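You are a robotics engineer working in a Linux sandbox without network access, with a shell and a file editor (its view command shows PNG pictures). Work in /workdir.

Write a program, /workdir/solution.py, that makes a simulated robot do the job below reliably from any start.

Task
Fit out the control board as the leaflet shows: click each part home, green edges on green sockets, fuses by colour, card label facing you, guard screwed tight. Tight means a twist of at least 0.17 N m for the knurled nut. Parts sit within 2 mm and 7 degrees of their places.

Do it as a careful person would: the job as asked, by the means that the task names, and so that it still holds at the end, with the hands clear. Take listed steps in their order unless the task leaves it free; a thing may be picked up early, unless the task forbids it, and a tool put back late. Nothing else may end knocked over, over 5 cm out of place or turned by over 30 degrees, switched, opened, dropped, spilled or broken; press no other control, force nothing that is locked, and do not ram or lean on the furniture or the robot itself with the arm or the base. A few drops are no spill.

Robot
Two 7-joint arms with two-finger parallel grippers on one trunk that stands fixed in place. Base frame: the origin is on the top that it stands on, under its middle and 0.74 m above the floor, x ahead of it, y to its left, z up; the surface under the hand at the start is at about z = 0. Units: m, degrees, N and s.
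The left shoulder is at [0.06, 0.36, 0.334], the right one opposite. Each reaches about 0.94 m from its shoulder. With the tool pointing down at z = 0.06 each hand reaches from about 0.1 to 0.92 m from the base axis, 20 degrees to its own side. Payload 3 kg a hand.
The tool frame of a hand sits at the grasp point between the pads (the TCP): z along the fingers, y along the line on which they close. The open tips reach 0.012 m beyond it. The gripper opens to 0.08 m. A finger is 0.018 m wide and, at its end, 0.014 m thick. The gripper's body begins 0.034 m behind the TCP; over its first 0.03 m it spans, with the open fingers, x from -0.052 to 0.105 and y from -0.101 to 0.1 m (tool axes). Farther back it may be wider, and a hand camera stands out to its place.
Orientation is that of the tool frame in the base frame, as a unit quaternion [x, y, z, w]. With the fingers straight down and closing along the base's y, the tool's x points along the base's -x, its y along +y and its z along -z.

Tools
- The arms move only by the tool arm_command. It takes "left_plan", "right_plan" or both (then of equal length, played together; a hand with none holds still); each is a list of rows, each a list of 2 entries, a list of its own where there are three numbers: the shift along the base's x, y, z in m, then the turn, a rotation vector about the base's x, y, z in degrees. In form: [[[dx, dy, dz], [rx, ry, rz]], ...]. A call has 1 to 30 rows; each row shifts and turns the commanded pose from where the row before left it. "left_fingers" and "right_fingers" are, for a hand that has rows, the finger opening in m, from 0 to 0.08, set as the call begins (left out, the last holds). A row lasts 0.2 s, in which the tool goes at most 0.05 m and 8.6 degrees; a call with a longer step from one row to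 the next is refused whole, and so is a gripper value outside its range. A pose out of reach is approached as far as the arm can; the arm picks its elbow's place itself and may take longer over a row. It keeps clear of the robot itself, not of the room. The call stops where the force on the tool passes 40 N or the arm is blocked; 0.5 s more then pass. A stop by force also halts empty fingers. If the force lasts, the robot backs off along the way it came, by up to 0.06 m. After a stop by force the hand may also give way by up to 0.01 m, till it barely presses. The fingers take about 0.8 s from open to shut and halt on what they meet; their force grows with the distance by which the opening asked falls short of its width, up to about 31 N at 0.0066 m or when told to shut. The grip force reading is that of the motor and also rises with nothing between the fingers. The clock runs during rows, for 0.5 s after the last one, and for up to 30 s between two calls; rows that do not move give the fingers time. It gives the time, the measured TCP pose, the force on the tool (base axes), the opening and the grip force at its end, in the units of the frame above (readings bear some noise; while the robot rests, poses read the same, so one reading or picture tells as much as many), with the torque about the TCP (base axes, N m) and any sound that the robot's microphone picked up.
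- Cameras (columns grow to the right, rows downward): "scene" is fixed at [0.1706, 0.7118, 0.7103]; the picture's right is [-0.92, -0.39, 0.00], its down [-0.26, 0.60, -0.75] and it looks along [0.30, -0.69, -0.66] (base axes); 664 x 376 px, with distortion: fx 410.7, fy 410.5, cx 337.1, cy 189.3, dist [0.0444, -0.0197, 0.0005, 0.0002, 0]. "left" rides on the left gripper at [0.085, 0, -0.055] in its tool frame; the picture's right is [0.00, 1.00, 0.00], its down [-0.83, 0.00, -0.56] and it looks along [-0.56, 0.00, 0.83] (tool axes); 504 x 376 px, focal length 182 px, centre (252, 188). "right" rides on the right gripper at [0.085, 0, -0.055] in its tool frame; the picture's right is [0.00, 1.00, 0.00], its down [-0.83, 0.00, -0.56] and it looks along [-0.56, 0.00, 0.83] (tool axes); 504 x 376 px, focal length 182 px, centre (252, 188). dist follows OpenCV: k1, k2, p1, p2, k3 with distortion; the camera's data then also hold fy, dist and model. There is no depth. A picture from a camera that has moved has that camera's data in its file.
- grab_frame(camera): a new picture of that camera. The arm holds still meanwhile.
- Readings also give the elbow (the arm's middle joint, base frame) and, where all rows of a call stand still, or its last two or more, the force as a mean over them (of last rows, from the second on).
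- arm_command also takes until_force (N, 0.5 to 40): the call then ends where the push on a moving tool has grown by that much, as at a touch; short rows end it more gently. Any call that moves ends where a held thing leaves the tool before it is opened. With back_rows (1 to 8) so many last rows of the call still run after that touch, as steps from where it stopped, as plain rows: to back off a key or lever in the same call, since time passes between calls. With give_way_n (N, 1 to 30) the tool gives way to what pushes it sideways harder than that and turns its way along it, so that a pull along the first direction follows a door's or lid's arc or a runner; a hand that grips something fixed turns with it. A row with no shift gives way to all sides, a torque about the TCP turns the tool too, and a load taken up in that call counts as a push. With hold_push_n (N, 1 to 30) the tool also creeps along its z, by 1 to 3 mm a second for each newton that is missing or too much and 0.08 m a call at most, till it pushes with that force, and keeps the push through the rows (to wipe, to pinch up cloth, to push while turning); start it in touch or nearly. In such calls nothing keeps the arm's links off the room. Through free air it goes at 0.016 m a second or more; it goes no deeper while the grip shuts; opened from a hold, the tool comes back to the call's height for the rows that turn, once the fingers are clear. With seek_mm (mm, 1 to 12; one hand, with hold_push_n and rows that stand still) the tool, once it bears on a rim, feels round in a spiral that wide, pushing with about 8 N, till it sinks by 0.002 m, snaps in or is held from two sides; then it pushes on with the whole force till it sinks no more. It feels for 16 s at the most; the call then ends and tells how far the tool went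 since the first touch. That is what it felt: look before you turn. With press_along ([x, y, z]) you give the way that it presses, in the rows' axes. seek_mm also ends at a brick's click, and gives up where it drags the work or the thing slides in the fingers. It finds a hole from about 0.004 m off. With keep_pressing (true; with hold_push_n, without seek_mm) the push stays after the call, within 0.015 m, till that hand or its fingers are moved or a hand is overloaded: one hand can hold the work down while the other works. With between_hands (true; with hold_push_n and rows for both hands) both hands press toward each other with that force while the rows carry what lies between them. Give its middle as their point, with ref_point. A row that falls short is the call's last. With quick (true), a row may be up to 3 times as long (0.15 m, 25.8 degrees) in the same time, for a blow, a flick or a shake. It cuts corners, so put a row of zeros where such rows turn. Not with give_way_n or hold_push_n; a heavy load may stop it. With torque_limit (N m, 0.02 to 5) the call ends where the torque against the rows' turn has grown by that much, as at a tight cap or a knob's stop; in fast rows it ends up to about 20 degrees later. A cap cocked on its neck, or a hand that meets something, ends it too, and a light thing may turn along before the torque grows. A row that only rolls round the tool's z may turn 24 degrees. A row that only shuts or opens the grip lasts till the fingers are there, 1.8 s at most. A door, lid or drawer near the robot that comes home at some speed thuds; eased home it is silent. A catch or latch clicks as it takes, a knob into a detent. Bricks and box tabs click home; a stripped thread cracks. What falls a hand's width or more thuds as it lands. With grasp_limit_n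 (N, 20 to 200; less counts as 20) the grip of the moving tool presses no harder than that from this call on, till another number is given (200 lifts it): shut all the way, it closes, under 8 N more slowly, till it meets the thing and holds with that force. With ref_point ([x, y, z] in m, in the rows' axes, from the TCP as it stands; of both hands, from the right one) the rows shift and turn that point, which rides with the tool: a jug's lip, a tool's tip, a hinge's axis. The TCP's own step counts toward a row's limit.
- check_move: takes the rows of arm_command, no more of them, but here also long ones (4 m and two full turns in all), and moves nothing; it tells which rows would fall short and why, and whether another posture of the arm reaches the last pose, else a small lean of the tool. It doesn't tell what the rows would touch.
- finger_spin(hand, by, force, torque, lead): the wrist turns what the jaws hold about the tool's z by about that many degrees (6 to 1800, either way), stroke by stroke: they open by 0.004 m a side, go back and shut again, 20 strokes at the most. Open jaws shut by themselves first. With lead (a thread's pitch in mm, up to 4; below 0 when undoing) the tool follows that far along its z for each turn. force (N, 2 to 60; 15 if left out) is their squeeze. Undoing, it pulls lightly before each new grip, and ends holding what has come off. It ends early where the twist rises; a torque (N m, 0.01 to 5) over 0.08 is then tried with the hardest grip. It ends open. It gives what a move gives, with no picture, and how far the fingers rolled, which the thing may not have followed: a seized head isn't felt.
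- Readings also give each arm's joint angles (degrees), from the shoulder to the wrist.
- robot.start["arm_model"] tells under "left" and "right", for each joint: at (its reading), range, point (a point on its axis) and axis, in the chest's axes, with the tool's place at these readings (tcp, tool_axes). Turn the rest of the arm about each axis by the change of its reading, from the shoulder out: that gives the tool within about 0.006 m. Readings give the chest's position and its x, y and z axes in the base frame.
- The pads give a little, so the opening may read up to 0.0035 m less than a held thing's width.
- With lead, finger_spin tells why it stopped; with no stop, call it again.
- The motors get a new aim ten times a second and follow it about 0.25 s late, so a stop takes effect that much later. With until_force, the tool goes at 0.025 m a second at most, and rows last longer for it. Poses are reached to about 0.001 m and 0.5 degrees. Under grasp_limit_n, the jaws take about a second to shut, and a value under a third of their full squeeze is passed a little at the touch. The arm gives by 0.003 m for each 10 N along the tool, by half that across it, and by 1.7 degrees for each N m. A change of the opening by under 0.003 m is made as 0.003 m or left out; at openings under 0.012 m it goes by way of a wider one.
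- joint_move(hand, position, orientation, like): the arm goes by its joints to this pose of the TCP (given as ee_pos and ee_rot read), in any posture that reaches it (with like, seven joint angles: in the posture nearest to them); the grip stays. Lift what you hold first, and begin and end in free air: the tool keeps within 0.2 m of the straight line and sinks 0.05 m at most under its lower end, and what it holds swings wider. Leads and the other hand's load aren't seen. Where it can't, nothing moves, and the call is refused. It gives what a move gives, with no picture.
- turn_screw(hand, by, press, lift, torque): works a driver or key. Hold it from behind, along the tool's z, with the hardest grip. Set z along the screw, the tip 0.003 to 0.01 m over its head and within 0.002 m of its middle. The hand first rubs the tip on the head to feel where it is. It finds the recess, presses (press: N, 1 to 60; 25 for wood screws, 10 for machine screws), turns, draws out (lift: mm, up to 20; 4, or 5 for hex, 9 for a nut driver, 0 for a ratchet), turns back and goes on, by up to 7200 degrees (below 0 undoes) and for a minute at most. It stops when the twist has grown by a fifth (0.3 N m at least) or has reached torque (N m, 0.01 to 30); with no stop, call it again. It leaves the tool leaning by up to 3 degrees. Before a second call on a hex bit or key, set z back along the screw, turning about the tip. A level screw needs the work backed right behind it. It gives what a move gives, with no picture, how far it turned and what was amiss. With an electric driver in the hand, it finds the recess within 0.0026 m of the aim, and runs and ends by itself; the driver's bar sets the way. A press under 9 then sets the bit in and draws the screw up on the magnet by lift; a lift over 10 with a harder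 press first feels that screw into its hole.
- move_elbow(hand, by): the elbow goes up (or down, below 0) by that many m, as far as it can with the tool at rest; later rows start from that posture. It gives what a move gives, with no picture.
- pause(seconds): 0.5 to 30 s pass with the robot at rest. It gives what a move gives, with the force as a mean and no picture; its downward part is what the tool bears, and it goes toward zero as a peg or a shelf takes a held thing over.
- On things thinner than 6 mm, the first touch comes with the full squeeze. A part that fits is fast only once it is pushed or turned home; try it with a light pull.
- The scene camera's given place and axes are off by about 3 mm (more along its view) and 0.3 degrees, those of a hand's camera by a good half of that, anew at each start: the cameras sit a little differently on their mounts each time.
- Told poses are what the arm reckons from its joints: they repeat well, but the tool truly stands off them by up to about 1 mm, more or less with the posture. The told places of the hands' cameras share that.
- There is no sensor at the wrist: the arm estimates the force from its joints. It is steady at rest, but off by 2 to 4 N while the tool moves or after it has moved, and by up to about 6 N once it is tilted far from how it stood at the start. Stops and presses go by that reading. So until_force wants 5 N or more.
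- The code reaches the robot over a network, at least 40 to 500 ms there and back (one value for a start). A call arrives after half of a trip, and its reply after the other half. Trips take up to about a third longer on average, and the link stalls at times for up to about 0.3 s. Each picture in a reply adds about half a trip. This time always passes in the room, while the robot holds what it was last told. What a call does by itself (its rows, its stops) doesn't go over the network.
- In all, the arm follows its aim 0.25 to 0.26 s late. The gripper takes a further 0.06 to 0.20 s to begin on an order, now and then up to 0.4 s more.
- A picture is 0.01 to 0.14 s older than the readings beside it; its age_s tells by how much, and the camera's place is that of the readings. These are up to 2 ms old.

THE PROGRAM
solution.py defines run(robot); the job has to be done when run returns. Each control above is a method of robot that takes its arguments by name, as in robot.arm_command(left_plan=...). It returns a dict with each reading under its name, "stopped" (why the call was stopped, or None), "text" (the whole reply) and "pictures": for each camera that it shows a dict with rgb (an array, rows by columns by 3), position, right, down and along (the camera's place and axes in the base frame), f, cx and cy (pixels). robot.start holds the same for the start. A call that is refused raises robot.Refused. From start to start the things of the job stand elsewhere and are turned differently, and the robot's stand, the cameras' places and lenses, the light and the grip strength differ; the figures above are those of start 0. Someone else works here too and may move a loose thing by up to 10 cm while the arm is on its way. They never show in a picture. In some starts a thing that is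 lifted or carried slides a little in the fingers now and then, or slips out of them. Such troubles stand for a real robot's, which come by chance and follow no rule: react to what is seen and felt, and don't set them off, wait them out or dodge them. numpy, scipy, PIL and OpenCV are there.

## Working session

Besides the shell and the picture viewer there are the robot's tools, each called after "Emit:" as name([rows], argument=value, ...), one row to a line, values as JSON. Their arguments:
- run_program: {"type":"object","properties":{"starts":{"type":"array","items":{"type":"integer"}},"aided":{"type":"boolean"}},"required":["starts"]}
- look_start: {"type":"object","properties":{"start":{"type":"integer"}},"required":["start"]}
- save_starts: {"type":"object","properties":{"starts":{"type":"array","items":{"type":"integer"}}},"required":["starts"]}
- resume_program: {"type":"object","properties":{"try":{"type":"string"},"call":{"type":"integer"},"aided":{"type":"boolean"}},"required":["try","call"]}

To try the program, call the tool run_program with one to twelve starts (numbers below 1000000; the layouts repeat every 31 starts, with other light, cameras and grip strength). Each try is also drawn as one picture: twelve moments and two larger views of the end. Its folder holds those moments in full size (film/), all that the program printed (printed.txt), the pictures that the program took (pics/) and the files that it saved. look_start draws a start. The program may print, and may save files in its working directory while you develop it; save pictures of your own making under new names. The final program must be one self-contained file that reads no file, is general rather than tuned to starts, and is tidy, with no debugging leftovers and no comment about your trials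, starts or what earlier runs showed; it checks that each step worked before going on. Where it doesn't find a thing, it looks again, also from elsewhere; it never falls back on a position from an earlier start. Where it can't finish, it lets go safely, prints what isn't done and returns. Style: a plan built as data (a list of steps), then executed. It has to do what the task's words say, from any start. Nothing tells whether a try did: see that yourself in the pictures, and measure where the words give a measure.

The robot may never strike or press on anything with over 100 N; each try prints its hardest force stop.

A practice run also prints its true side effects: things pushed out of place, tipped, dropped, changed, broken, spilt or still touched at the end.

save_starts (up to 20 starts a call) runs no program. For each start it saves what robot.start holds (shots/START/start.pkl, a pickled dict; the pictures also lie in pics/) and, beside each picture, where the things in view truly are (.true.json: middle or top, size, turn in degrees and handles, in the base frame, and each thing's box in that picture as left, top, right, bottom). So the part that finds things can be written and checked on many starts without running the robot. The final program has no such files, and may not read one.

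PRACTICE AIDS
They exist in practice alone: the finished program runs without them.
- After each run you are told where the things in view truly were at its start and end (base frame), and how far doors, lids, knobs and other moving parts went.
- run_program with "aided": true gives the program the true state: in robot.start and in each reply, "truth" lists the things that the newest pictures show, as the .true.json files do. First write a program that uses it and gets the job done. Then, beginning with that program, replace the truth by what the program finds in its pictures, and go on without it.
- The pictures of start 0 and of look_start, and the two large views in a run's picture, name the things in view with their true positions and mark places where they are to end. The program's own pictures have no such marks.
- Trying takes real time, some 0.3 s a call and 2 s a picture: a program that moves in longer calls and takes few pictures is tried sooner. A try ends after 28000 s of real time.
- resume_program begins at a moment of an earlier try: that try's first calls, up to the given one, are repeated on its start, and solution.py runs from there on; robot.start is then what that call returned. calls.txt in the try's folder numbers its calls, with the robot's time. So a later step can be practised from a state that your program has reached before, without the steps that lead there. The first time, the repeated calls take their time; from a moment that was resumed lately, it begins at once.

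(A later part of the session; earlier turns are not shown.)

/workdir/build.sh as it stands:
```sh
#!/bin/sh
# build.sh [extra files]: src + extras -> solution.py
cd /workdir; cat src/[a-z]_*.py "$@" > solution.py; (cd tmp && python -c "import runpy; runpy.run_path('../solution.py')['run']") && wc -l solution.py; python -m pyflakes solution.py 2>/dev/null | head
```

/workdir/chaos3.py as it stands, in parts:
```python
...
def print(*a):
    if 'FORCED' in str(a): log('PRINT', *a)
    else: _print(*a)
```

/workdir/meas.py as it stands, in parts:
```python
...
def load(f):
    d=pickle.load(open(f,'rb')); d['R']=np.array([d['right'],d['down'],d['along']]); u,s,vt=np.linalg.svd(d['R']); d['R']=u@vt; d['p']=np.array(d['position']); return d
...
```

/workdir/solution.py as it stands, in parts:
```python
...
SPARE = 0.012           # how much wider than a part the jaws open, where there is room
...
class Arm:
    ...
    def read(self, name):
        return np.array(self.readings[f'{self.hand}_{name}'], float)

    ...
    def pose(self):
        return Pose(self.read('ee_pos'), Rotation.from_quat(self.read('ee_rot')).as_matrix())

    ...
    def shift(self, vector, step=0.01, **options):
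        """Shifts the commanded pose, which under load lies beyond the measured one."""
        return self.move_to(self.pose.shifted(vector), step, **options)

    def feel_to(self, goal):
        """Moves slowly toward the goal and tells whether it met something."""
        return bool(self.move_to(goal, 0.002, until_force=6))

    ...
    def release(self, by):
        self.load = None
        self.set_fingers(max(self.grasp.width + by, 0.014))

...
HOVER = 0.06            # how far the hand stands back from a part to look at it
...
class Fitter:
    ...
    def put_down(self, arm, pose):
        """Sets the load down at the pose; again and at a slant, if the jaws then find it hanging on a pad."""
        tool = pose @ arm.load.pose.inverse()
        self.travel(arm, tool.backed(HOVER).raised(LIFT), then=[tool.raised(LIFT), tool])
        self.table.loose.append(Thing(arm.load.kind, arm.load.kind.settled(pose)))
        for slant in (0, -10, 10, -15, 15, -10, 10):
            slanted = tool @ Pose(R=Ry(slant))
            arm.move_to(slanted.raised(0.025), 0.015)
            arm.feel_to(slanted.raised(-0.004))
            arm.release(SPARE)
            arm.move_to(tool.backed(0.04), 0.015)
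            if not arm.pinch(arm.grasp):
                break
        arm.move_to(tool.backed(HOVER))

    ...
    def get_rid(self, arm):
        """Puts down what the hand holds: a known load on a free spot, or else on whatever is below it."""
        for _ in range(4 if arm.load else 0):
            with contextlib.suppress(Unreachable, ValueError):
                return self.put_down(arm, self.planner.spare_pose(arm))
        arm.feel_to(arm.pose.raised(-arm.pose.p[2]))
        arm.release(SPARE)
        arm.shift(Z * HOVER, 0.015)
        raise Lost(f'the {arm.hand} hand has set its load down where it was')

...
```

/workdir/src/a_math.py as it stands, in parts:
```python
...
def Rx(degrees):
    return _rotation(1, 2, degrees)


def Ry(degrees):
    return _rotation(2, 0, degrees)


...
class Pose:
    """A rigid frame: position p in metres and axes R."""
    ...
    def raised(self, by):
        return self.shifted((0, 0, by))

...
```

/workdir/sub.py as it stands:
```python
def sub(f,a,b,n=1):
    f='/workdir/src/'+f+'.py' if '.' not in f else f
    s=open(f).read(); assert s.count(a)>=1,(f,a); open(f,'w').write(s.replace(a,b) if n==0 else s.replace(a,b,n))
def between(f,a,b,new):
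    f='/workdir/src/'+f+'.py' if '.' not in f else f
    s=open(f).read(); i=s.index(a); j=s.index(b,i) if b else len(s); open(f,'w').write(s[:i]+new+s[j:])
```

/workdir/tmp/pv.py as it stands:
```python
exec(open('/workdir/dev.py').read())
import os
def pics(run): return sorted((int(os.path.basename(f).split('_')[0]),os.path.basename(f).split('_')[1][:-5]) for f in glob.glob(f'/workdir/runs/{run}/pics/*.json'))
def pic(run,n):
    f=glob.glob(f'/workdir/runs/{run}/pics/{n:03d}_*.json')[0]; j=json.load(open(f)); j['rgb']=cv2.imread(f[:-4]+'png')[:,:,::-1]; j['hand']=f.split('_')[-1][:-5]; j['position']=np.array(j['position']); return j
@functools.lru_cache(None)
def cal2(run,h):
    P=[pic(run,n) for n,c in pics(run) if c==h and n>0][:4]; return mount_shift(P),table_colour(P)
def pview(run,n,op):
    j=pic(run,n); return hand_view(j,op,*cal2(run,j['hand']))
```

View /workdir/tmp/q1.png

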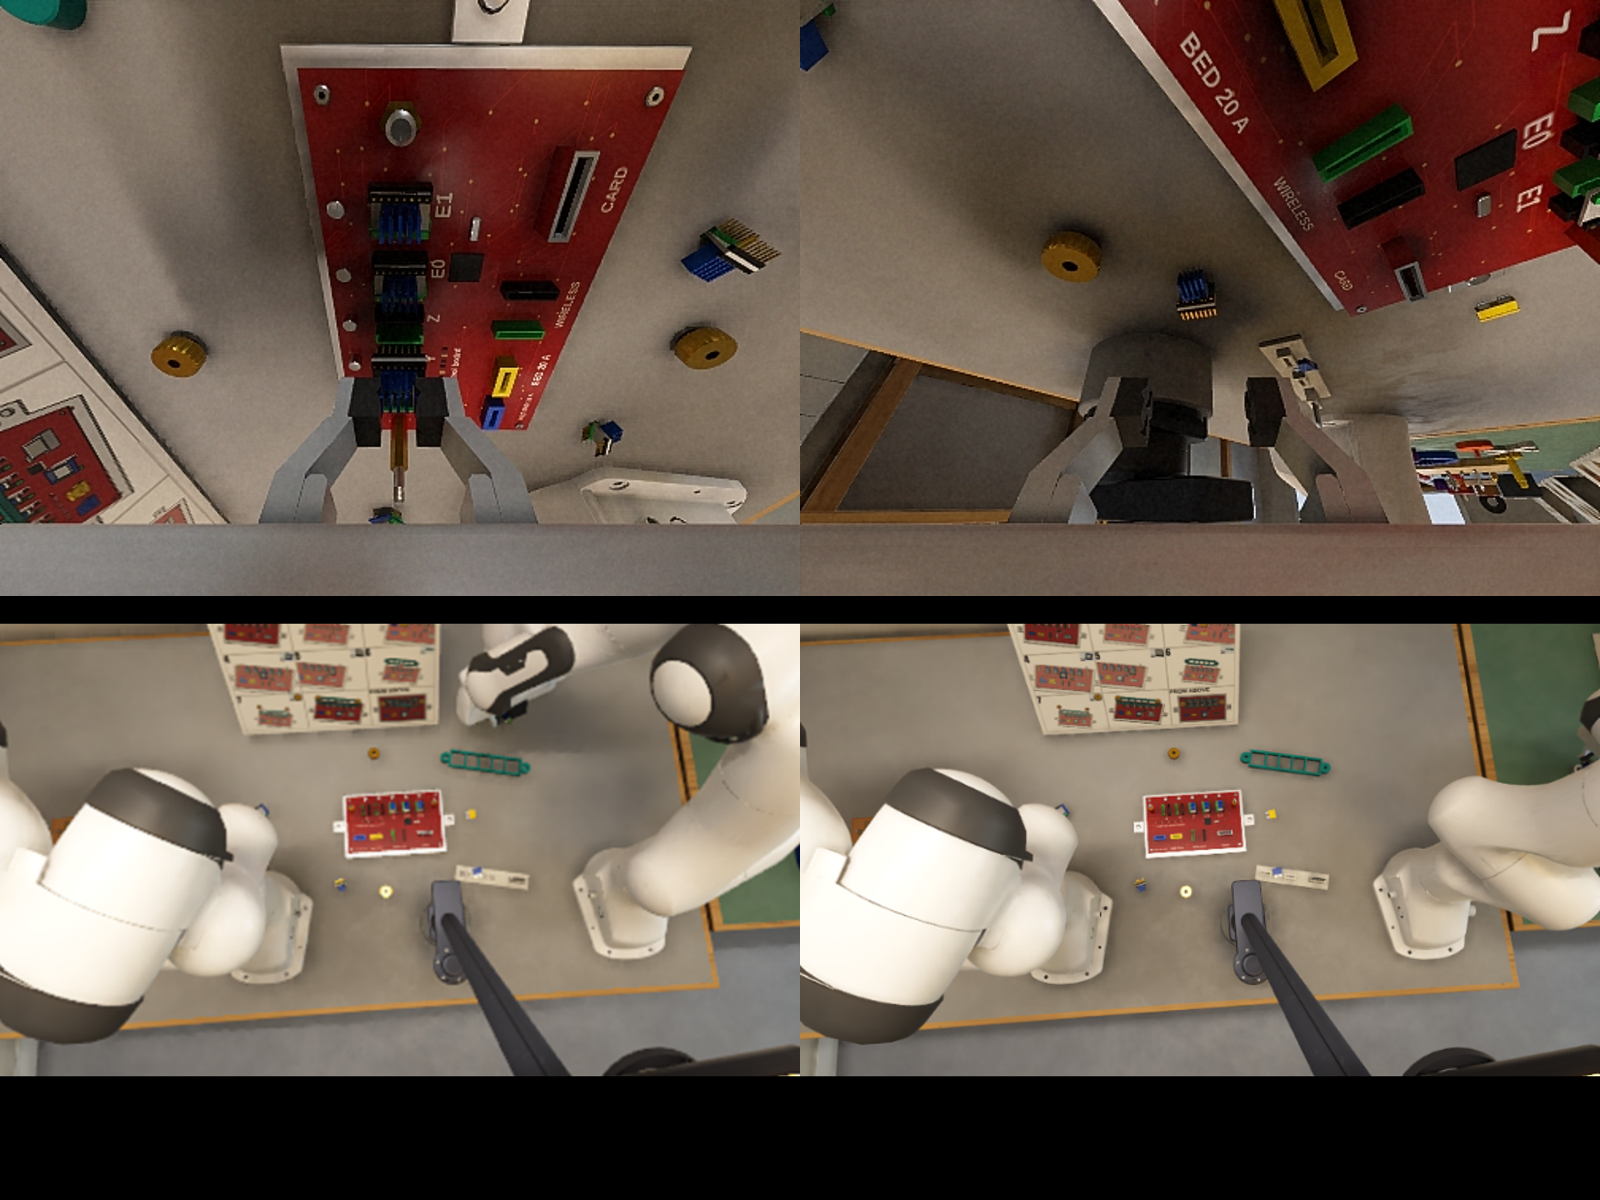

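```bash
cd /workdir; cat src/h_*.py | sed -n 1,260p
```

```text
# ---------------------------------------------------------------- choosing how to handle a part

HOVER = 0.06            # how far the hand stands back from a part to look at it
LIFT = 0.017            # the straight lift that frees a part from its slot
BITE = 1.4 * MM         # how far the pads have to reach over a part's core
AWKWARD = 450           # the effort above which a part had better be moved to another spot first
DOUBTFUL = 1400         # the effort above which a part that has escaped the fingers is given more room first
NEVER = float('inf')


@dataclass(eq=False)
class Way:
    """How a loose part gets into a hand that can put it in its place, or first to a handier spot."""
    cost: float
    thing: Thing
    hand: str
    grasp: Grasp
    meeting: Pose = None        # the part's pose when it is passed on
    second: Grasp = None        # how the other hand then takes it
    aside: Pose = None          # the part's pose when it is put down again
    drag: np.ndarray = None     # the shift by which the fingertips drag a part that they can't get round


def cheapest(ways, count):
    return sorted((way for way in ways if way.cost < NEVER), key=lambda way: way.cost)[:count]


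def approach(tool):
    """The poses at which a hand looks at a part, takes it and lifts it free."""
    return [tool.backed(HOVER), tool.backed(HOVER / 2), tool, tool.raised(LIFT), tool.backed(HOVER).raised(LIFT)]


def bite(thing, tool):
    """How far the pads reach over the thing's core."""
    core = tool.inverse() @ thing.pose @ thing.kind.core
    return np.minimum(9 * MM - abs(core[:, 0]), 12 * MM - core[:, 2]).max()


def missed(thing, tool):
    """How much of the thing's width lies beyond the pads, so that it may be squeezed out."""
    x, y, z = (tool.inverse() @ thing.pose @ thing.kind.edges).T
    between = y[(abs(x) < 9 * MM) & (z < 12.5 * MM)]
    return np.ptp(y) - (np.ptp(between) if len(between) else 0)


def astray(tool):
    """Where the tool may truly be when it is aimed at that pose."""
    return [tool.shifted(off * MM * axis) for off in (2, -2) for axis in (X, Y)]


def rough_grasps(thing):
    """Grasps with level jaws, from every side and leaning either way, good enough to move the thing to another spot."""
    corners, R = thing.pose @ thing.kind.corners, thing.pose.R
    level = R[:, np.argmin(abs(R[2]))]
    turns = [Rz(yaw + heading(level[:, None])) for yaw in ROUND]
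    widths = np.array([np.ptp(corners @ turn[:, 1]) for turn in turns])
    squared = np.min([np.roll(widths, by) for by in range(-3, 4)], axis=0)
    for i, tilt, short in itertools.product(range(len(turns)), (0, 15, 30, 45, 55, -20), (0, 4, -4, 8, -7)):
        turn, width = turns[i], widths[i]
        across = corners @ turn[:, 1]
        middle = thing.middle + turn @ (short * MM, across.min() + width / 2 - thing.middle @ turn[:, 1], 0)
        tool = Pose(middle, turn @ Ry(tilt) @ DOWN).backed(7 * MM)
        hand = carried(hand_balls(30), [tool])[0]
        tool = tool.raised(max(0, corners[:, 2].min() - (hand[:, 2] - hand[:, 3]).min()))
        if width < 0.06 and (depth := bite(thing, tool)) > BITE:
            on_pins = 900 * (turn[:, 1] @ R[:, 2]) ** 4 * (thing.kind in (DRIVER, MODULE, BLUE_FUSE, YELLOW_FUSE))
            x, _, z = tool.inverse() @ thing.middle / MM
            askew = (width - squared[i]) / MM * 15 * (1 + max(abs(x) - 5, z - 8, 0))
            cost = 3 * abs(tilt) + 12 * abs(short) + askew + 100 * max(3.5 - depth / MM, 0)
            yield Grasp(thing.pose.inverse() @ tool, width, cost + on_pins, width - 0.6 * widths.min(), 8 * MM)


@functools.lru_cache(maxsize=None)
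def can_pass(first, second):
    """Whether one hand can come up and take a part in the second grasp while the other holds it in the first."""
    hand = np.vstack([hand_balls(round(opening / MM)) for opening in (second.opening, second.width)])
    coming = carried(hand, [second.pose.backed(back) for back in (0, 0.01, 0.03)])
    return clearances(coming, placed(hand_blocks(first.width), first.pose)).min() > -MM


@functools.lru_cache(maxsize=None)
def meetings(hand, first, second):
    """The part's poses at which both arms are at ease passing it on, the easiest first."""
    a, b = first.pose.R[:, 2], second.pose.R[:, 2]
    across = unit(b - a) * SIDES[hand]
    ahead = unit(np.cross(across, 0.01 * second.pose.R[:, 0] - a - b))
    between = Pose(second.pose.p, np.array([ahead, across, np.cross(ahead, across)]).T).inverse()
    rolls = (0, -20, -40) if a @ b > -0.7 else (0, -90, 90, 180)
    found = []
    for x, y, z, yaw, roll in itertools.product((0.28, 0.36, 0.44), np.arange(-0.24, 0.25, 0.08), (0.13, 0.2),
                                                (-30, 0, 30), rolls):
        pose = Pose((x, y, z), Rz(yaw) @ Ry(roll)) @ between
        both = [postures(hand, pose @ first.pose), postures(OTHER[hand], pose @ second.pose)]
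        if all(map(len, both)):
            found.append((sum(strain(options).min() for options in both) + 500 * (z - 0.13), pose))
    return sorted(found, key=lambda item: item[0])


class Planner:
    """Chooses hands, grasps and meeting places from what is known of the table."""

    def __init__(self, table):
        self.table = table
        self.barred = []            # (hand, pose) that the arm turned out not to reach
        self.misses = 0             # how many tries in a row to take a part have failed
        self.known = {}

    def effort(self, hand, poses, opening, *without):
        """How awkward it is for the hand to go through the poses; NEVER if it can't."""
        if any(side == hand and norm(bar.p - pose.p) < 0.02 and norm(turn_between(bar.R, pose.R)) < 10
               for side, bar in self.barred for pose in poses):
            return NEVER
        blocks, balls = self.table.blocks(*without), carried(hand_balls(round(opening / MM)), poses)
        gap = clearances(balls, blocks).min()
        from_robot = clearances(balls, BASE_BLOCKS).min()
        if gap < 0 or from_robot < 0.01 or clearances(balls, TABLE_TOP).min() < -0.5 * MM:
            return NEVER
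        chain = easy_chain(hand, poses)
        arm_gap = -1 if chain is None else arm_gaps(hand, chain, blocks + TABLE_TOP).min()
        if arm_gap < -0.01:
            return NEVER
        behind = max(0.08 - links(hand, chain[0])[1][0], 0)
        tight = max(0.012 - gap, 0) + max(0.015 - arm_gap, 0) + 5 * max(0.026 - from_robot, 0)
        return strain(chain).max() + 1e4 * (tight + behind / 2)

    def eased(self, thing, grasp):
        """The grasp, a little higher or with the jaws less wide if the fingertips need that to clear other things."""
        tool = thing.pose @ grasp.pose
        if tool.R[2, 2] > -0.55 or abs(tool.R[2, 1]) > 0.45:
            return None
        rises = [tool.raised(rise) for rise in np.arange(0, grasp.leeway + 1e-6, 0.5 * MM)]
        rises = rises[:1] + [raised for raised in rises[1:] if bite(thing, raised) > BITE]
        blocks, found = self.table.blocks(thing) + TABLE_TOP, []
        for spare, doubt in ((5 * MM, 450), (8 * MM, 120), (SPARE, 0)):
            balls = np.vstack([hand_balls(round((grasp.width + more) / MM)) for more in (-grasp.slack, spare)])
            free = np.flatnonzero(clearances(carried(balls, rises), blocks) > 0)
            if not len(free):
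                break
            knocks = (clearances(carried(balls, astray(rises[free[0]])), blocks) <= 0).sum()
            cost = grasp.cost + 10 * free[0] + 200 * knocks + doubt
            found.append(replace(grasp, pose=thing.pose.inverse() @ rises[free[0]], cost=cost, spare=spare))
        return min(found, key=lambda grasp: grasp.cost, default=None)

    def taking(self, hand, thing, grasp):
        return grasp.cost + self.effort(hand, approach(thing.pose @ grasp.pose), grasp.opening, thing)

    def working(self, hand, tool, opening, step):
        """The effort at the step's place. A part of its kind that has fallen there will be in the hand by then."""
        return self.effort(hand, [tool.raised(step.rim + 0.02), tool], opening, *self.table.loose_ones(step.kind))

    def seating(self, hand, grip, width, step):
        """(effort, seat): the best turn with which the part fits its place, when it is at grip in the hand."""
        if step.kind is NUT:
            effort, start, _ = self.stroke(hand, step)
            return effort, step.seat @ Pose(R=Rz(heading(self.table.board.pose.R.T @ start @ grip.R)))
        found = []
        for yaw in step.kind.yaws:
            seat = step.seat @ Pose(R=Rz(yaw))
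            home = self.table.board.pose @ seat @ grip.inverse()
            key = (hand, step.name, *np.round(home.R.ravel() * 20))
                self.known[key] = self.working(hand, home.raised(0.003), width + SPARE / 2, step)
            found.append((self.known[key], seat))
        return min(found, key=lambda item: item[0])

    def fitting(self, hand, grasp, step):
        return self.seating(hand, grasp.pose.inverse(), grasp.width, step)[0]

    def stroke(self, hand, step):
        """(effort, the tool's axes at the start, degrees) of the best clockwise stroke that the hand can make on a nut."""
        if (hand, step.name) not in self.known:
            grasp = NUT.fitting[0]
            tools = [(self.table.board.pose @ step.seat @ grasp.pose).turned(Rz(-yaw)) for yaw in ROUND]
            efforts = [self.working(hand, tool, grasp.opening, step) for tool in tools]
            rolls = [easiest(postures(hand, tool))[6] if effort < NEVER else 0 for tool, effort in zip(tools, efforts)]
            found = []
            for first, count in itertools.product(range(len(ROUND)), (4, 8, 12, 16)):
                passed = np.arange(first, first + count + 1) % len(ROUND)
                wraps = abs(np.diff(np.take(rolls, passed))).max() > 60
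                effort = NEVER if wraps else np.take(efforts, passed).max() + 2400 / count - 150
                found.append((effort, tools[first].R, count * ROUND[1]))
            self.known[hand, step.name] = min(found, key=lambda item: item[0])
        return self.known[hand, step.name]

    def meeting(self, hand, first, second):
        """(effort, the part's pose) of the best place to pass it on; over the bare table if that is as easy."""
        key = (hand, first, second)
            best = (NEVER, None)
            for least, pose in meetings(hand, first, second):
                if least > best[0]:
                    break
                over_board = (abs(self.table.board.pose.inverse() @ pose.p - (-0.03, 0, 0))[:2] < (0.11, 0.15)).all()
                effort = 120 * over_board + 500 * (pose.p[2] - 0.13) + sum(
                    self.effort(side, [(pose @ g.pose).backed(HOVER), pose @ g.pose], g.opening)
                    for side, g in ((hand, first), (OTHER[hand], second)))
                best = min(best, (effort, pose), key=lambda item: item[0])
            self.known[key] = best

    def direct_ways(self, thing, step):
        """The ways in which one hand takes the thing and seats it, or passes it to the other hand for that."""
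        kind = thing.kind
        for grasp in kind.fitting + kind.passing:
            eased = self.eased(thing, grasp)
            for hand in SIDES if eased else ():
                cost = self.taking(hand, thing, eased)
                if cost < NEVER and grasp in kind.fitting:
                    yield Way(cost + self.fitting(hand, grasp, step), thing, hand, eased)
                for second in kind.fitting if cost < NEVER and grasp in kind.passing else ():
                    if can_pass(grasp, second) and (onward := self.fitting(OTHER[hand], second, step)) < NEVER:
                        effort, pose = self.meeting(hand, grasp, second)
                        yield Way(cost + second.cost + 0.5 * effort + onward, thing, hand, eased, pose, second)

    def way_on_stud(self, nut, step):
        hand, grasp = min(SIDES, key=lambda hand: self.stroke(hand, step)[0]), NUT.fitting[0]
        tool = Pose(nut.pose @ grasp.pose.p, self.stroke(hand, step)[1])
        return Way(0, nut, hand, replace(grasp, pose=nut.pose.inverse() @ tool))

    def free_poses(self, thing, count):
        """Poses on the bare table in which the thing lies the same way up as it does now, with room round it."""
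        poses = [thing.kind.lying(Rz(yaw) @ thing.pose.R, spot)
                 for spot in self.table.free_spots(thing.middle, count) for yaw in range(0, 360, 30)]
        gaps = clearances(carried(balls_in(thing.kind.blocks), poses), self.table.blocks(thing))
        return [pose for pose, gap in zip(poses, gaps) if gap >= min(gaps.max(), 0.012)]

    def putting(self, hand, pose, grasp):
        return self.effort(hand, approach((pose @ grasp.pose).raised(0.004)), grasp.opening)

    def spare_pose(self, arm):
        """Where the arm best puts down a load that it can't seat."""
        grasp = Grasp(arm.load.pose.inverse(), arm.grasp.width)
        poses = self.free_poses(Thing(arm.load.kind, Pose(arm.pose.p, arm.restful)), 8)
        return min(poses, key=lambda pose: self.putting(arm.hand, pose, grasp) + 300 * norm(pose.p - (0.34, 0, 0)))

    def rough_takes(self, thing, hand, count=4):
        """The easiest ways in which the hand gets hold of the thing at all."""
        found = []
        for grasp in sorted(rough_grasps(thing), key=lambda grasp: grasp.cost):
            if len(found) == count and grasp.cost > found[-1].cost:
                break
            if eased := self.eased(thing, grasp):
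                risk = 120 * max(max(missed(thing, tool) for tool in astray(thing.pose @ eased.pose)) / MM - 1.5, 0)
                found = cheapest(found + [Way(self.taking(hand, thing, eased) + risk, thing, hand, eased)], count)
        return found

    def moves(self, thing):
        """The ways in which a hand moves the thing to a free spot."""
        first = [way for hand in SIDES for way in self.rough_takes(thing, hand)]
        return [replace(way, cost=way.cost + self.putting(way.hand, pose, way.grasp), aside=pose)
                for pose in self.free_poses(thing, 8) for way in first]

    def detours(self, thing, step):
        """The ways in which a hand moves the thing to a spot from which there is a direct way."""
        onward = {}
        for way in cheapest(self.moves(thing), 150):
            key = tuple(way.aside.p) if thing.kind is NUT else way.aside
            if key not in onward:
```

```bash
cd /workdir; cp -r src src_bak_056; grep -n "^def Rx\|^Rx\|Rx, " src/a_math.py; python - <<'E'
exec(open('sub.py').read())
sub('i_work','''        for slant in (0, -10, 10, -15, 15, -10, 10):
            slanted = tool @ Pose(R=Ry(slant))
''','''        for lean, slant in itertools.product((0, 8, -8), (0, -10, 10, -15, 15)):
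            slanted = tool @ Pose(R=Ry(slant) @ Rx(lean))
''')
sub('i_work','''            arm.feel_to(slanted.raised(-0.004))
            arm.release(SPARE)
''','''            arm.feel_to(slanted.raised(-0.004))
            arm.release(2 * SPARE if lean else SPARE)
''')
sub('i_work','''        arm.feel_to(arm.pose.raised(-arm.pose.p[2]))
        arm.release(SPARE)
        arm.shift(Z * HOVER, 0.015)
''','''        start = arm.pose
        arm.feel_to(start.raised(-start.p[2]))
        arm.release(SPARE)
        arm.shift(Z * max(start.p[2] - arm.pose.p[2], HOVER), 0.015)
''')
E
./build.sh; diff solution.py runs/056_start403/solution.py; python -c "
import solution as s; print(s.Rx(8), s.itertools.__name__)"; for d in runs/056_* runs/050_*; do echo $d $(stat -c %y $d/pics/000_left.png | cut -c12-19) $(stat -c %y $d/solution.py | cut -c12-19) $(stat -c %y $d/film.png | cut -c12-19) $(tail -n1 $d/calls.txt); done
```

```text
34:def Rx(degrees):
2355 solution.py
2070,2071c2070,2071
<         for lean, slant in itertools.product((0, 8, -8), (0, -10, 10, -15, 15)):
<             slanted = tool @ Pose(R=Ry(slant) @ Rx(lean))
---
>         for slant in (0, -10, 10, -15, 15, -10, 10):
>             slanted = tool @ Pose(R=Ry(slant))
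2074c2074
<             arm.release(2 * SPARE if lean else SPARE)
---
>             arm.release(SPARE)
2279,2280c2279
<         start = arm.pose
<         arm.feel_to(start.raised(-start.p[2]))
---
>         arm.feel_to(arm.pose.raised(-arm.pose.p[2]))
2282c2281
<         arm.shift(Z * max(start.p[2] - arm.pose.p[2], HOVER), 0.015)
---
>         arm.shift(Z * HOVER, 0.015)
[[ 1.          0.          0.        ]
 [ 0.          0.99026807 -0.1391731 ]
 [ 0.          0.1391731   0.99026807]] itertools
runs/056_start403 00:00:00 15:44:54 00:00:00 788 1460.1 s joint_move
runs/056_start404 00:00:00 15:44:46 00:00:00 871 1655.2 s joint_move
runs/056_start405 00:00:00 15:44:53 00:00:00 933 1623.6 s joint_move
runs/056_start406 00:00:00 15:44:45 00:00:00 1481 2789.0 s joint_move
runs/056_start407 00:00:00 15:45:00 00:00:00 319 649.0 s arm_command
runs/056_start408 00:00:00 15:44:52 00:00:00 929 1674.5 s joint_move
runs/056_start409 00:00:00 15:44:59 00:00:00 896 1812.1 s joint_move
runs/056_start410 00:00:00 15:44:54 00:00:00 890 1570.0 s joint_move
runs/056_start411 00:00:00 15:44:46 00:00:00 902 1538.8 s joint_move
runs/056_start412 00:00:00 15:44:47 00:00:00 827 1315.5 s joint_move
runs/050_start392 00:00:00 12:39:43 00:00:00 1394 2461.8 s joint_move
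runs/050_start393 00:00:00 12:39:51 00:00:00 991 1858.2 s joint_move
runs/050_start394 00:00:00 12:39:42 00:00:00 832 1361.2 s joint_move
runs/050_start395 00:00:00 12:39:52 00:00:00 962 1910.8 s joint_move
runs/050_start396 00:00:00 12:39:43 00:00:00 827 1400.5 s joint_move
runs/050_start397 00:00:00 12:40:00 00:00:00 778 1444.6 s joint_move
runs/050_start398 00:00:00 12:39:53 00:00:00 727 1112.0 s joint_move
runs/050_start399 00:00:00 12:39:42 00:00:00 1104 1968.4 s joint_move
runs/050_start400 00:00:00 12:40:01 00:00:00 1245 2496.2 s joint_move
runs/050_start401 00:00:00 12:39:52 00:00:00 857 1431.0 s joint_move
```

Emit:
run_program(starts=[434,435,436,437,438,439])

```text
start 434: the program ran to its end; ended at 2253 s after 1287 calls; force stops 0; side effects: none; picture: runs/057_start434/film.png
truly, at the start (base frame, m): driver guard middle [0.534, -0.148, 0.005], turned 5.0 degrees; stepper driver middle [0.401, 0.289, 0.008], turned -91.0 degrees; stepper driver middle [0.383, 0.353, 0.008], turned 113.0 degrees; stepper driver middle [0.43, 0.171, 0.008], turned 175.0 degrees; stepper driver middle [0.236, 0.236, 0.008], turned -89.0 degrees; stepper driver middle [0.323, 0.319, 0.008], turned 119.0 degrees; fuse middle [0.355, -0.09, 0.002], turned -111.0 degrees; fuse middle [0.307, -0.068, 0.002], turned -103.0 degrees; wireless module middle [0.442, 0.042, 0.007], turned 81.0 degrees; memory card middle [0.245, -0.169, 0.021], turned -80.0 degrees; knurled nut middle [0.344, -0.144, 0.007], turned -158.0 degrees; knurled nut middle [0.417, -0.062, 0.007], turned 137.0 degrees; leaflet middle [0.607, 0.19, 0.133], turned -99.0 degrees; slot rack middle [0.237, -0.12, 0.009], turned -80.0 degrees
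truly, at the end (base frame, m): driver guard middle [0.343, 0.09, 0.051], turned 90.0 degrees; stepper driver middle [0.343, 0.146, 0.029], turned -90.0 degrees; stepper driver middle [0.343, 0.118, 0.029], turned -90.0 degrees; stepper driver middle [0.343, 0.09, 0.029], turned -90.0 degrees; fuse middle [0.285, 0.162, 0.026], turned 90.0 degrees; fuse middle [0.285, 0.128, 0.026], turned 90.0 degrees; wireless module middle [0.285, 0.082, 0.023], turned -90.0 degrees; knurled nut middle [0.343, 0.175, 0.063], turned 179.0 degrees; clamp knob middle [0.32, 0.668, 0.099], turned -90.0 degrees; gear guard middle [0.32, 0.689, 0.088], turned -90.0 degrees; new gear middle [0.32, 0.668, 0.072], turned -82.0 degrees; ring gear middle [0.185, -0.8, 0.008], turned -90.0 degrees; cross brace middle [0.35, -0.755, 0.005], turned -82.0 degrees; sun gear middle [0.35, -0.865, 0.034], turned -80.0 degrees; cracked gear middle [0.3, 0.53, 0.012], turned -90.0 degrees; gearbox base middle [0.25, -1.025, 0.034], turned -90.0 degrees
driver E1: the stepper driver slipped out of the right hand
driver E1: the stepper driver is no longer where it was
driver E1: the stepper driver slipped out of the right hand
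driver X: the left hand did not get hold of the stepper driver
memory card: the memory card slipped out of the left hand
memory card: the card is held the wrong way round
left nut: the knurled nut slipped out of the right hand

start 435: the program ran to its end; ended at 2308 s after 1362 calls; force stops 2, the hardest at 48 N; side effects: none; picture: runs/057_start435/film.png
truly, at the start (base frame, m): driver guard middle [0.407, -0.123, 0.005], turned -94.0 degrees; stepper driver middle [0.452, 0.224, 0.008], turned -50.0 degrees; stepper driver middle [0.206, 0.206, 0.008], turned 50.0 degrees; stepper driver middle [0.4, 0.266, 0.008], turned 110.0 degrees; stepper driver middle [0.32, 0.337, 0.008], turned 133.0 degrees; stepper driver middle [0.18, 0.119, 0.008], turned -61.0 degrees; fuse middle [0.247, -0.049, 0.002], turned 7.0 degrees; fuse middle [0.311, -0.134, 0.002], turned -124.0 degrees; wireless module middle [0.161, 0.255, 0.007], turned 9.0 degrees; memory card middle [0.126, -0.063, 0.021], turned -92.0 degrees; knurled nut middle [0.433, 0.11, 0.007], turned -69.0 degrees; knurled nut middle [0.179, 0.072, 0.007], turned 102.0 degrees; leaflet middle [0.595, 0.065, 0.133], turned -87.0 degrees; cracked gear middle [0.3, 0.58, 0.012], turned -90.0 degrees
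truly, at the end (base frame, m): driver guard middle [0.343, 0.14, 0.051], turned -90.0 degrees; stepper driver middle [0.343, 0.168, 0.029], turned -90.0 degrees; stepper driver middle [0.343, 0.112, 0.029], turned -90.0 degrees; stepper driver middle [0.343, 0.14, 0.029], turned -90.0 degrees; stepper driver middle [0.343, 0.084, 0.029], turned -90.0 degrees; stepper driver middle [0.343, 0.196, 0.029], turned -90.0 degrees; fuse middle [0.285, 0.212, 0.026], turned 90.0 degrees; fuse middle [0.285, 0.178, 0.026], turned 90.0 degrees; wireless module middle [0.285, 0.132, 0.024], turned -90.0 degrees; memory card middle [0.285, 0.078, 0.03], turned -90.0 degrees; knurled nut middle [0.343, 0.225, 0.063], turned 170.0 degrees; knurled nut middle [0.343, 0.055, 0.063], turned -62.0 degrees; clamp knob middle [0.32, 0.718, 0.099], turned -90.0 degrees; gear guard middle [0.32, 0.739, 0.088], turned -90.0 degrees; new gear middle [0.32, 0.718, 0.072], turned -82.0 degrees; ring gear middle [0.185, -0.75, 0.008], turned -90.0 degrees
driver E1: the stepper driver slipped out of the left hand
driver E0: the stepper driver slipped out of the right hand
driver X: the stepper driver is held the wrong way round
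yellow fuse: the yellow fuse slipped out of the right hand
yellow fuse: the yellow fuse slipped out of the left hand
yellow fuse: the yellow fuse slipped out of the left hand
guard: the guard slipped out of the left hand

start 436: the program ran to its end; ended at 1418 s after 855 calls; force stops 0; side effects: none; picture: runs/057_start436/film.png
truly, at the start (base frame, m): driver guard middle [0.509, -0.313, 0.005], turned -173.0 degrees; stepper driver middle [0.248, 0.232, 0.008], turned -112.0 degrees; stepper driver middle [0.13, -0.122, 0.008], turned -101.0 degrees; stepper driver middle [0.238, 0.29, 0.008], turned 33.0 degrees; stepper driver middle [0.458, 0.268, 0.008], turned 16.0 degrees; fuse middle [0.368, -0.259, 0.002], turned -117.0 degrees; fuse middle [0.323, -0.207, 0.002], turned 125.0 degrees; wireless module middle [0.427, 0.214, 0.007], turned 22.0 degrees; knurled nut middle [0.226, -0.175, 0.007], turned 178.0 degrees; leaflet middle [0.639, 0.06, 0.133], turned -99.0 degrees; slot rack middle [0.276, -0.271, 0.009], turned -89.0 degrees
truly, at the end (base frame, m): driver guard middle [0.343, -0.01, 0.051], turned 90.0 degrees; stepper driver middle [0.343, -0.038, 0.029], turned -90.0 degrees; fuse middle [0.285, 0.063, 0.026], turned 90.0 degrees; fuse middle [0.285, 0.029, 0.026], turned 90.0 degrees; wireless module middle [0.285, -0.018, 0.024], turned -90.0 degrees; memory card middle [0.285, -0.072, 0.03], turned -90.0 degrees; knurled nut middle [0.343, 0.075, 0.063], turned -42.0 degrees; knurled nut middle [0.343, -0.095, 0.063], turned -116.0 degrees; clamp knob middle [0.32, 0.568, 0.099], turned -90.0 degrees; gear guard middle [0.32, 0.589, 0.088], turned -90.0 degrees; new gear middle [0.32, 0.568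, 0.072], turned -82.0 degrees; scrap tray middle [0.33, 0.78, 0.014], turned -90.0 degrees; cross brace middle [0.35, -0.855, 0.005], turned -82.0 degrees; ring gear middle [0.185, -0.9, 0.008], turned -90.0 degrees; sun gear middle [0.35, -0.965, 0.034], turned -80.0 degrees; cracked gear middle [0.3, 0.43, 0.012], turned -90.0 degrees
driver Z: the stepper driver is no longer where it was

start 437: the program ran to its end; ended at 1587 s after 830 calls; force stops 0; side effects: none; picture: runs/057_start437/film.png
truly, at the start (base frame, m): driver guard middle [0.362, -0.188, 0.005], turned -92.0 degrees; stepper driver middle [0.153, 0.245, 0.008], turned -171.0 degrees; stepper driver middle [0.326, 0.292, 0.008], turned 125.0 degrees; stepper driver middle [0.262, 0.272, 0.008], turned 98.0 degrees; stepper driver middle [0.217, 0.072, 0.008], turned 180.0 degrees; stepper driver middle [0.443, -0.082, 0.008], turned -120.0 degrees; fuse middle [0.292, -0.213, 0.002], turned 150.0 degrees; fuse middle [0.151, 0.026, 0.002], turned -131.0 degrees; wireless module middle [0.183, 0.157, 0.007], turned -81.0 degrees; memory card middle [0.231, -0.263, 0.021], turned -91.0 degrees; knurled nut middle [0.458, 0.082, 0.007], turned 129.0 degrees; knurled nut middle [0.236, -0.102, 0.007], turned 94.0 degrees; leaflet middle [0.629, -0.02, 0.133], turned -85.0 degrees
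truly, at the end (base frame, m): driver guard middle [0.343, 0.041, 0.051], turned -90.0 degrees; stepper driver middle [0.343, 0.096, 0.029], turned -90.0 degrees; fuse middle [0.285, 0.112, 0.026], turned 90.0 degrees; knurled nut middle [0.343, 0.125, 0.063], turned -57.0 degrees; clamp knob middle [0.32, 0.618, 0.099], turned -90.0 degrees; gear guard middle [0.32, 0.639, 0.088], turned -90.0 degrees; new gear middle [0.32, 0.618, 0.072], turned -82.0 degrees; scrap tray middle [0.33, 0.83, 0.014], turned -90.0 degrees; ring gear middle [0.185, -0.85, 0.008], turned -90.0 degrees; cross brace middle [0.35, -0.805, 0.005], turned -82.0 degrees; sun gear middle [0.35, -0.915, 0.034], turned -80.0 degrees; cracked gear middle [0.3, 0.48, 0.012], turned -90.0 degrees

start 438: the program ran to its end; ended at 1649 s after 951 calls; force stops 0; side effects: none; picture: runs/057_start438/film.png
truly, at the start (base frame, m): driver guard middle [0.334, -0.113, 0.005], turned -102.0 degrees; stepper driver middle [0.091, 0.207, 0.008], turned -164.0 degrees; stepper driver middle [0.205, 0.29, 0.008], turned -175.0 degrees; stepper driver middle [0.36, 0.291, 0.008], turned -37.0 degrees; stepper driver middle [0.173, 0.237, 0.008], turned 149.0 degrees; fuse middle [0.098, -0.074, 0.007], turned 97.0 degrees; fuse middle [0.223, -0.072, 0.002], turned 7.0 degrees; wireless module middle [0.255, 0.368, 0.007], turned 33.0 degrees; memory card middle [0.077, -0.152, 0.021], turned -101.0 degrees; knurled nut middle [0.071, 0.115, 0.007], turned -1.0 degrees; knurled nut middle [0.37, 0.123, 0.007], turned 177.0 degrees; leaflet middle [0.526, 0.19, 0.133], turned -90.0 degrees
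truly, at the end (base frame, m): driver guard middle [0.243, 0.09, 0.051], turned 90.0 degrees; stepper driver middle [0.243, 0.09, 0.029], turned -90.0 degrees; stepper driver middle [0.243, 0.118, 0.029], turned -90.0 degrees; fuse middle [0.185, 0.163, 0.026], turned 90.0 degrees; fuse middle [0.185, 0.128, 0.026], turned 90.0 degrees; wireless module middle [0.185, 0.082, 0.023], turned -90.0 degrees; knurled nut middle [0.243, 0.175, 0.063], turned 27.0 degrees; clamp knob middle [0.22, 0.668, 0.099], turned -90.0 degrees; gear guard middle [0.22, 0.689, 0.088], turned -90.0 degrees; new gear middle [0.22, 0.668, 0.072], turned -82.0 degrees; cross brace middle [0.25, -0.755, 0.005], turned -82.0 degrees; sun gear middle [0.25, -0.865, 0.034], turned -80.0 degrees; ring gear middle [0.085, -0.8, 0.008], turned -90.0 degrees; cracked gear middle [0.2, 0.53, 0.012], turned -90.0 degrees
driver Y: the right hand did not get hold of the stepper driver

start 439: the program ran to its end; ended at 1460 s after 861 calls; force stops 0; side effects: none; picture: runs/057_start439/film.png
truly, at the start (base frame, m): driver guard middle [0.335, -0.412, 0.005], turned 172.0 degrees; stepper driver middle [0.2, 0.274, 0.008], turned -22.0 degrees; stepper driver middle [0.052, 0.081, 0.008], turned -120.0 degrees; stepper driver middle [0.206, 0.004, 0.008], turned 125.0 degrees; stepper driver middle [0.2, 0.114, 0.008], turned -108.0 degrees; stepper driver middle [0.166, -0.058, 0.008], turned -134.0 degrees; fuse middle [0.238, -0.179, 0.002], turned 102.0 degrees; fuse middle [0.317, -0.144, 0.003], turned -10.0 degrees; wireless module middle [0.136, 0.244, 0.007], turned 69.0 degrees; memory card middle [0.152, -0.241, 0.021], turned -100.0 degrees; knurled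 nut middle [0.303, -0.265, 0.007], turned -55.0 degrees; knurled nut middle [0.423, -0.122, 0.007], turned -165.0 degrees; leaflet middle [0.581, -0.027, 0.133], turned -92.0 degrees
truly, at the end (base frame, m): driver guard middle [0.343, -0.01, 0.051], turned -90.0 degrees; stepper driver middle [0.343, 0.018, 0.029], turned -90.0 degrees; stepper driver middle [0.343, 0.046, 0.029], turned -90.0 degrees; stepper driver middle [0.343, -0.066, 0.029], turned -90.0 degrees; stepper driver middle [0.343, -0.038, 0.029], turned -90.0 degrees; stepper driver middle [0.343, -0.01, 0.029], turned -90.0 degrees; fuse middle [0.285, 0.063, 0.026], turned 90.0 degrees; fuse middle [0.285, 0.028, 0.026], turned 90.0 degrees; wireless module middle [0.285, -0.018, 0.023], turned -91.0 degrees; memory card middle [0.285, -0.072, 0.03], turned -90.0 degrees; knurled nut middle [0.343, 0.075, 0.063], turned -28.0 degrees; knurled nut middle [0.343, -0.095, 0.063], turned 174.0 degrees; clamp knob middle [0.32, 0.568, 0.099], turned -90.0 degrees; gear guard middle [0.32, 0.589, 0.088], turned -90.0 degrees; new gear middle [0.32, 0.568, 0.072], turned -82.0 degrees; scrap tray middle [0.33, 0.78, 0.014], turned -90.0 degrees
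```

```bash
cd /workdir; cat tmp/last.py; for s in 409 410 411 412; do echo == $s; cat runs/056_start$s/printed.txt; done; cmp solution.py runs/057_start434/solution.py && echo same; grep -nE "open\(|pickle|truth|imwrite|\.save\(|start [0-9]|TODO" solution.py
```

```text
import sys,glob,json,os,cv2,numpy as np
# usage: last.py out run:boardy ...
out=sys.argv[1]; rows=[]
for a in sys.argv[2:]:
    run,by=a.split(':'); by=float(by)
    fs=sorted(glob.glob(f'runs/{run}/pics/*.png'),key=lambda f:int(os.path.basename(f).split('_')[0]))
    fs=[f for f in fs if 'scene' not in f][-8:]
    c=[]
    for f in fs:
        j=json.load(open(f[:-4]+'.json')); im=cv2.imread(f)
        P=np.array(j['position']); R=np.array([j['right'],j['down'],j['along']])
        s=3000
        xs=0.395-np.arange(450)/s; ys=by+0.11-np.arange(660)/s
        X,Y=np.meshgrid(xs,ys,indexing='ij')
        q=(np.stack([X,Y,np.full_like(X,0.03)],-1)-P)@R.T
        u=j['f']*q[...,0]/q[...,2]+j['cx']; v=j['f']*q[...,1]/q[...,2]+j['cy']
        ok=((u>0)&(u<504)&(v>0)&(v<240)).mean()
        d=np.linalg.norm(P-[0.32,by,0.03])
        w=cv2.remap(im,u.astype('f4'),v.astype('f4'),cv2.INTER_CUBIC)
        cv2.putText(w,run[-3:]+' '+os.path.basename(f),(4,14),0,0.5,(255,255,255),1)
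        c.append((d+(1-ok)*2,w))
    c.sort(key=lambda t:t[0])
    rows.append(np.hstack([w for _,w in c[:2]]))
cv2.imwrite(out,np.vstack(rows))
== 409
blue fuse: the blue fuse slipped out of the left hand
== 410
== 411
right nut: the right hand did not get hold of the knurled nut
== 412
same
```

```bash
cd /workdir; sed -e "s/run,by=a.split(':'); by=float(by)/run,by,*bx=a.split(':'); by=float(by); dx=float(bx[0]) if bx else 0/" -e "s/xs=0.395-/xs=0.395+dx-/" -e "s/\[0.32,by/[0.32+dx,by/" tmp/last.py > tmp/last2.py; python tmp/last2.py tmp/l1.png 057_start434:0.09 057_start435:0.14 057_start436:-0.01; python tmp/last2.py tmp/l2.png 057_start437:0.04 057_start438:0.09:-0.1 057_start439:-0.01
cat > tmp/bd.py <<'E'
exec(open('/workdir/tmp/pv.py').read())
import sys
run=sys.argv[1]
import glob,json,os
fs=sorted(glob.glob(f'runs/{run}/pics/*.png'),key=lambda f:int(os.path.basename(f).split('_')[0]))
fs=[f for f in fs if 'scene' not in f][-8:]
xs=np.arange(0.1,0.42,0.002); ys=np.arange(-0.25,0.35,0.002)
Xg,Yg=np.meshgrid(xs,ys,indexing='ij'); acc=np.zeros_like(Xg); n=acc+1e-6
for f in fs:
    j=json.load(open(f[:-4]+'.json')); im=cv2.imread(f)
    q=(np.stack([Xg,Yg,np.full_like(Xg,0.014)],-1)-j['position'])@np.array([j['right'],j['down'],j['along']]).T
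    u=j['f']*q[...,0]/q[...,2]+j['cx']; v=j['f']*q[...,1]/q[...,2]+j['cy']
    ok=(u>0)&(u<504)&(v>0)&(v<240); w=cv2.remap(im,u.astype('f4'),v.astype('f4'),1).astype(float)
    acc+=ok*(w[...,2]>2.5*w[...,1]+10); n+=ok
m=cv2.blur((acc/n>.5).astype('f4'),(100,55)); i,k=np.unravel_index(m.argmax(),m.shape)
print(f'{run}:{ys[k]:.3f}:{xs[i]-0.315:.3f}')
E
A=$(for s in 409 410 411 412; do python tmp/bd.py 056_start$s | tail -n1; done); echo $A; python tmp/last2.py tmp/l3.png $A
```

```text
056_start409:0.186:-0.025 056_start410:0.132:-0.051 056_start411:0.086:-0.037 056_start412:0.090:-0.025
```

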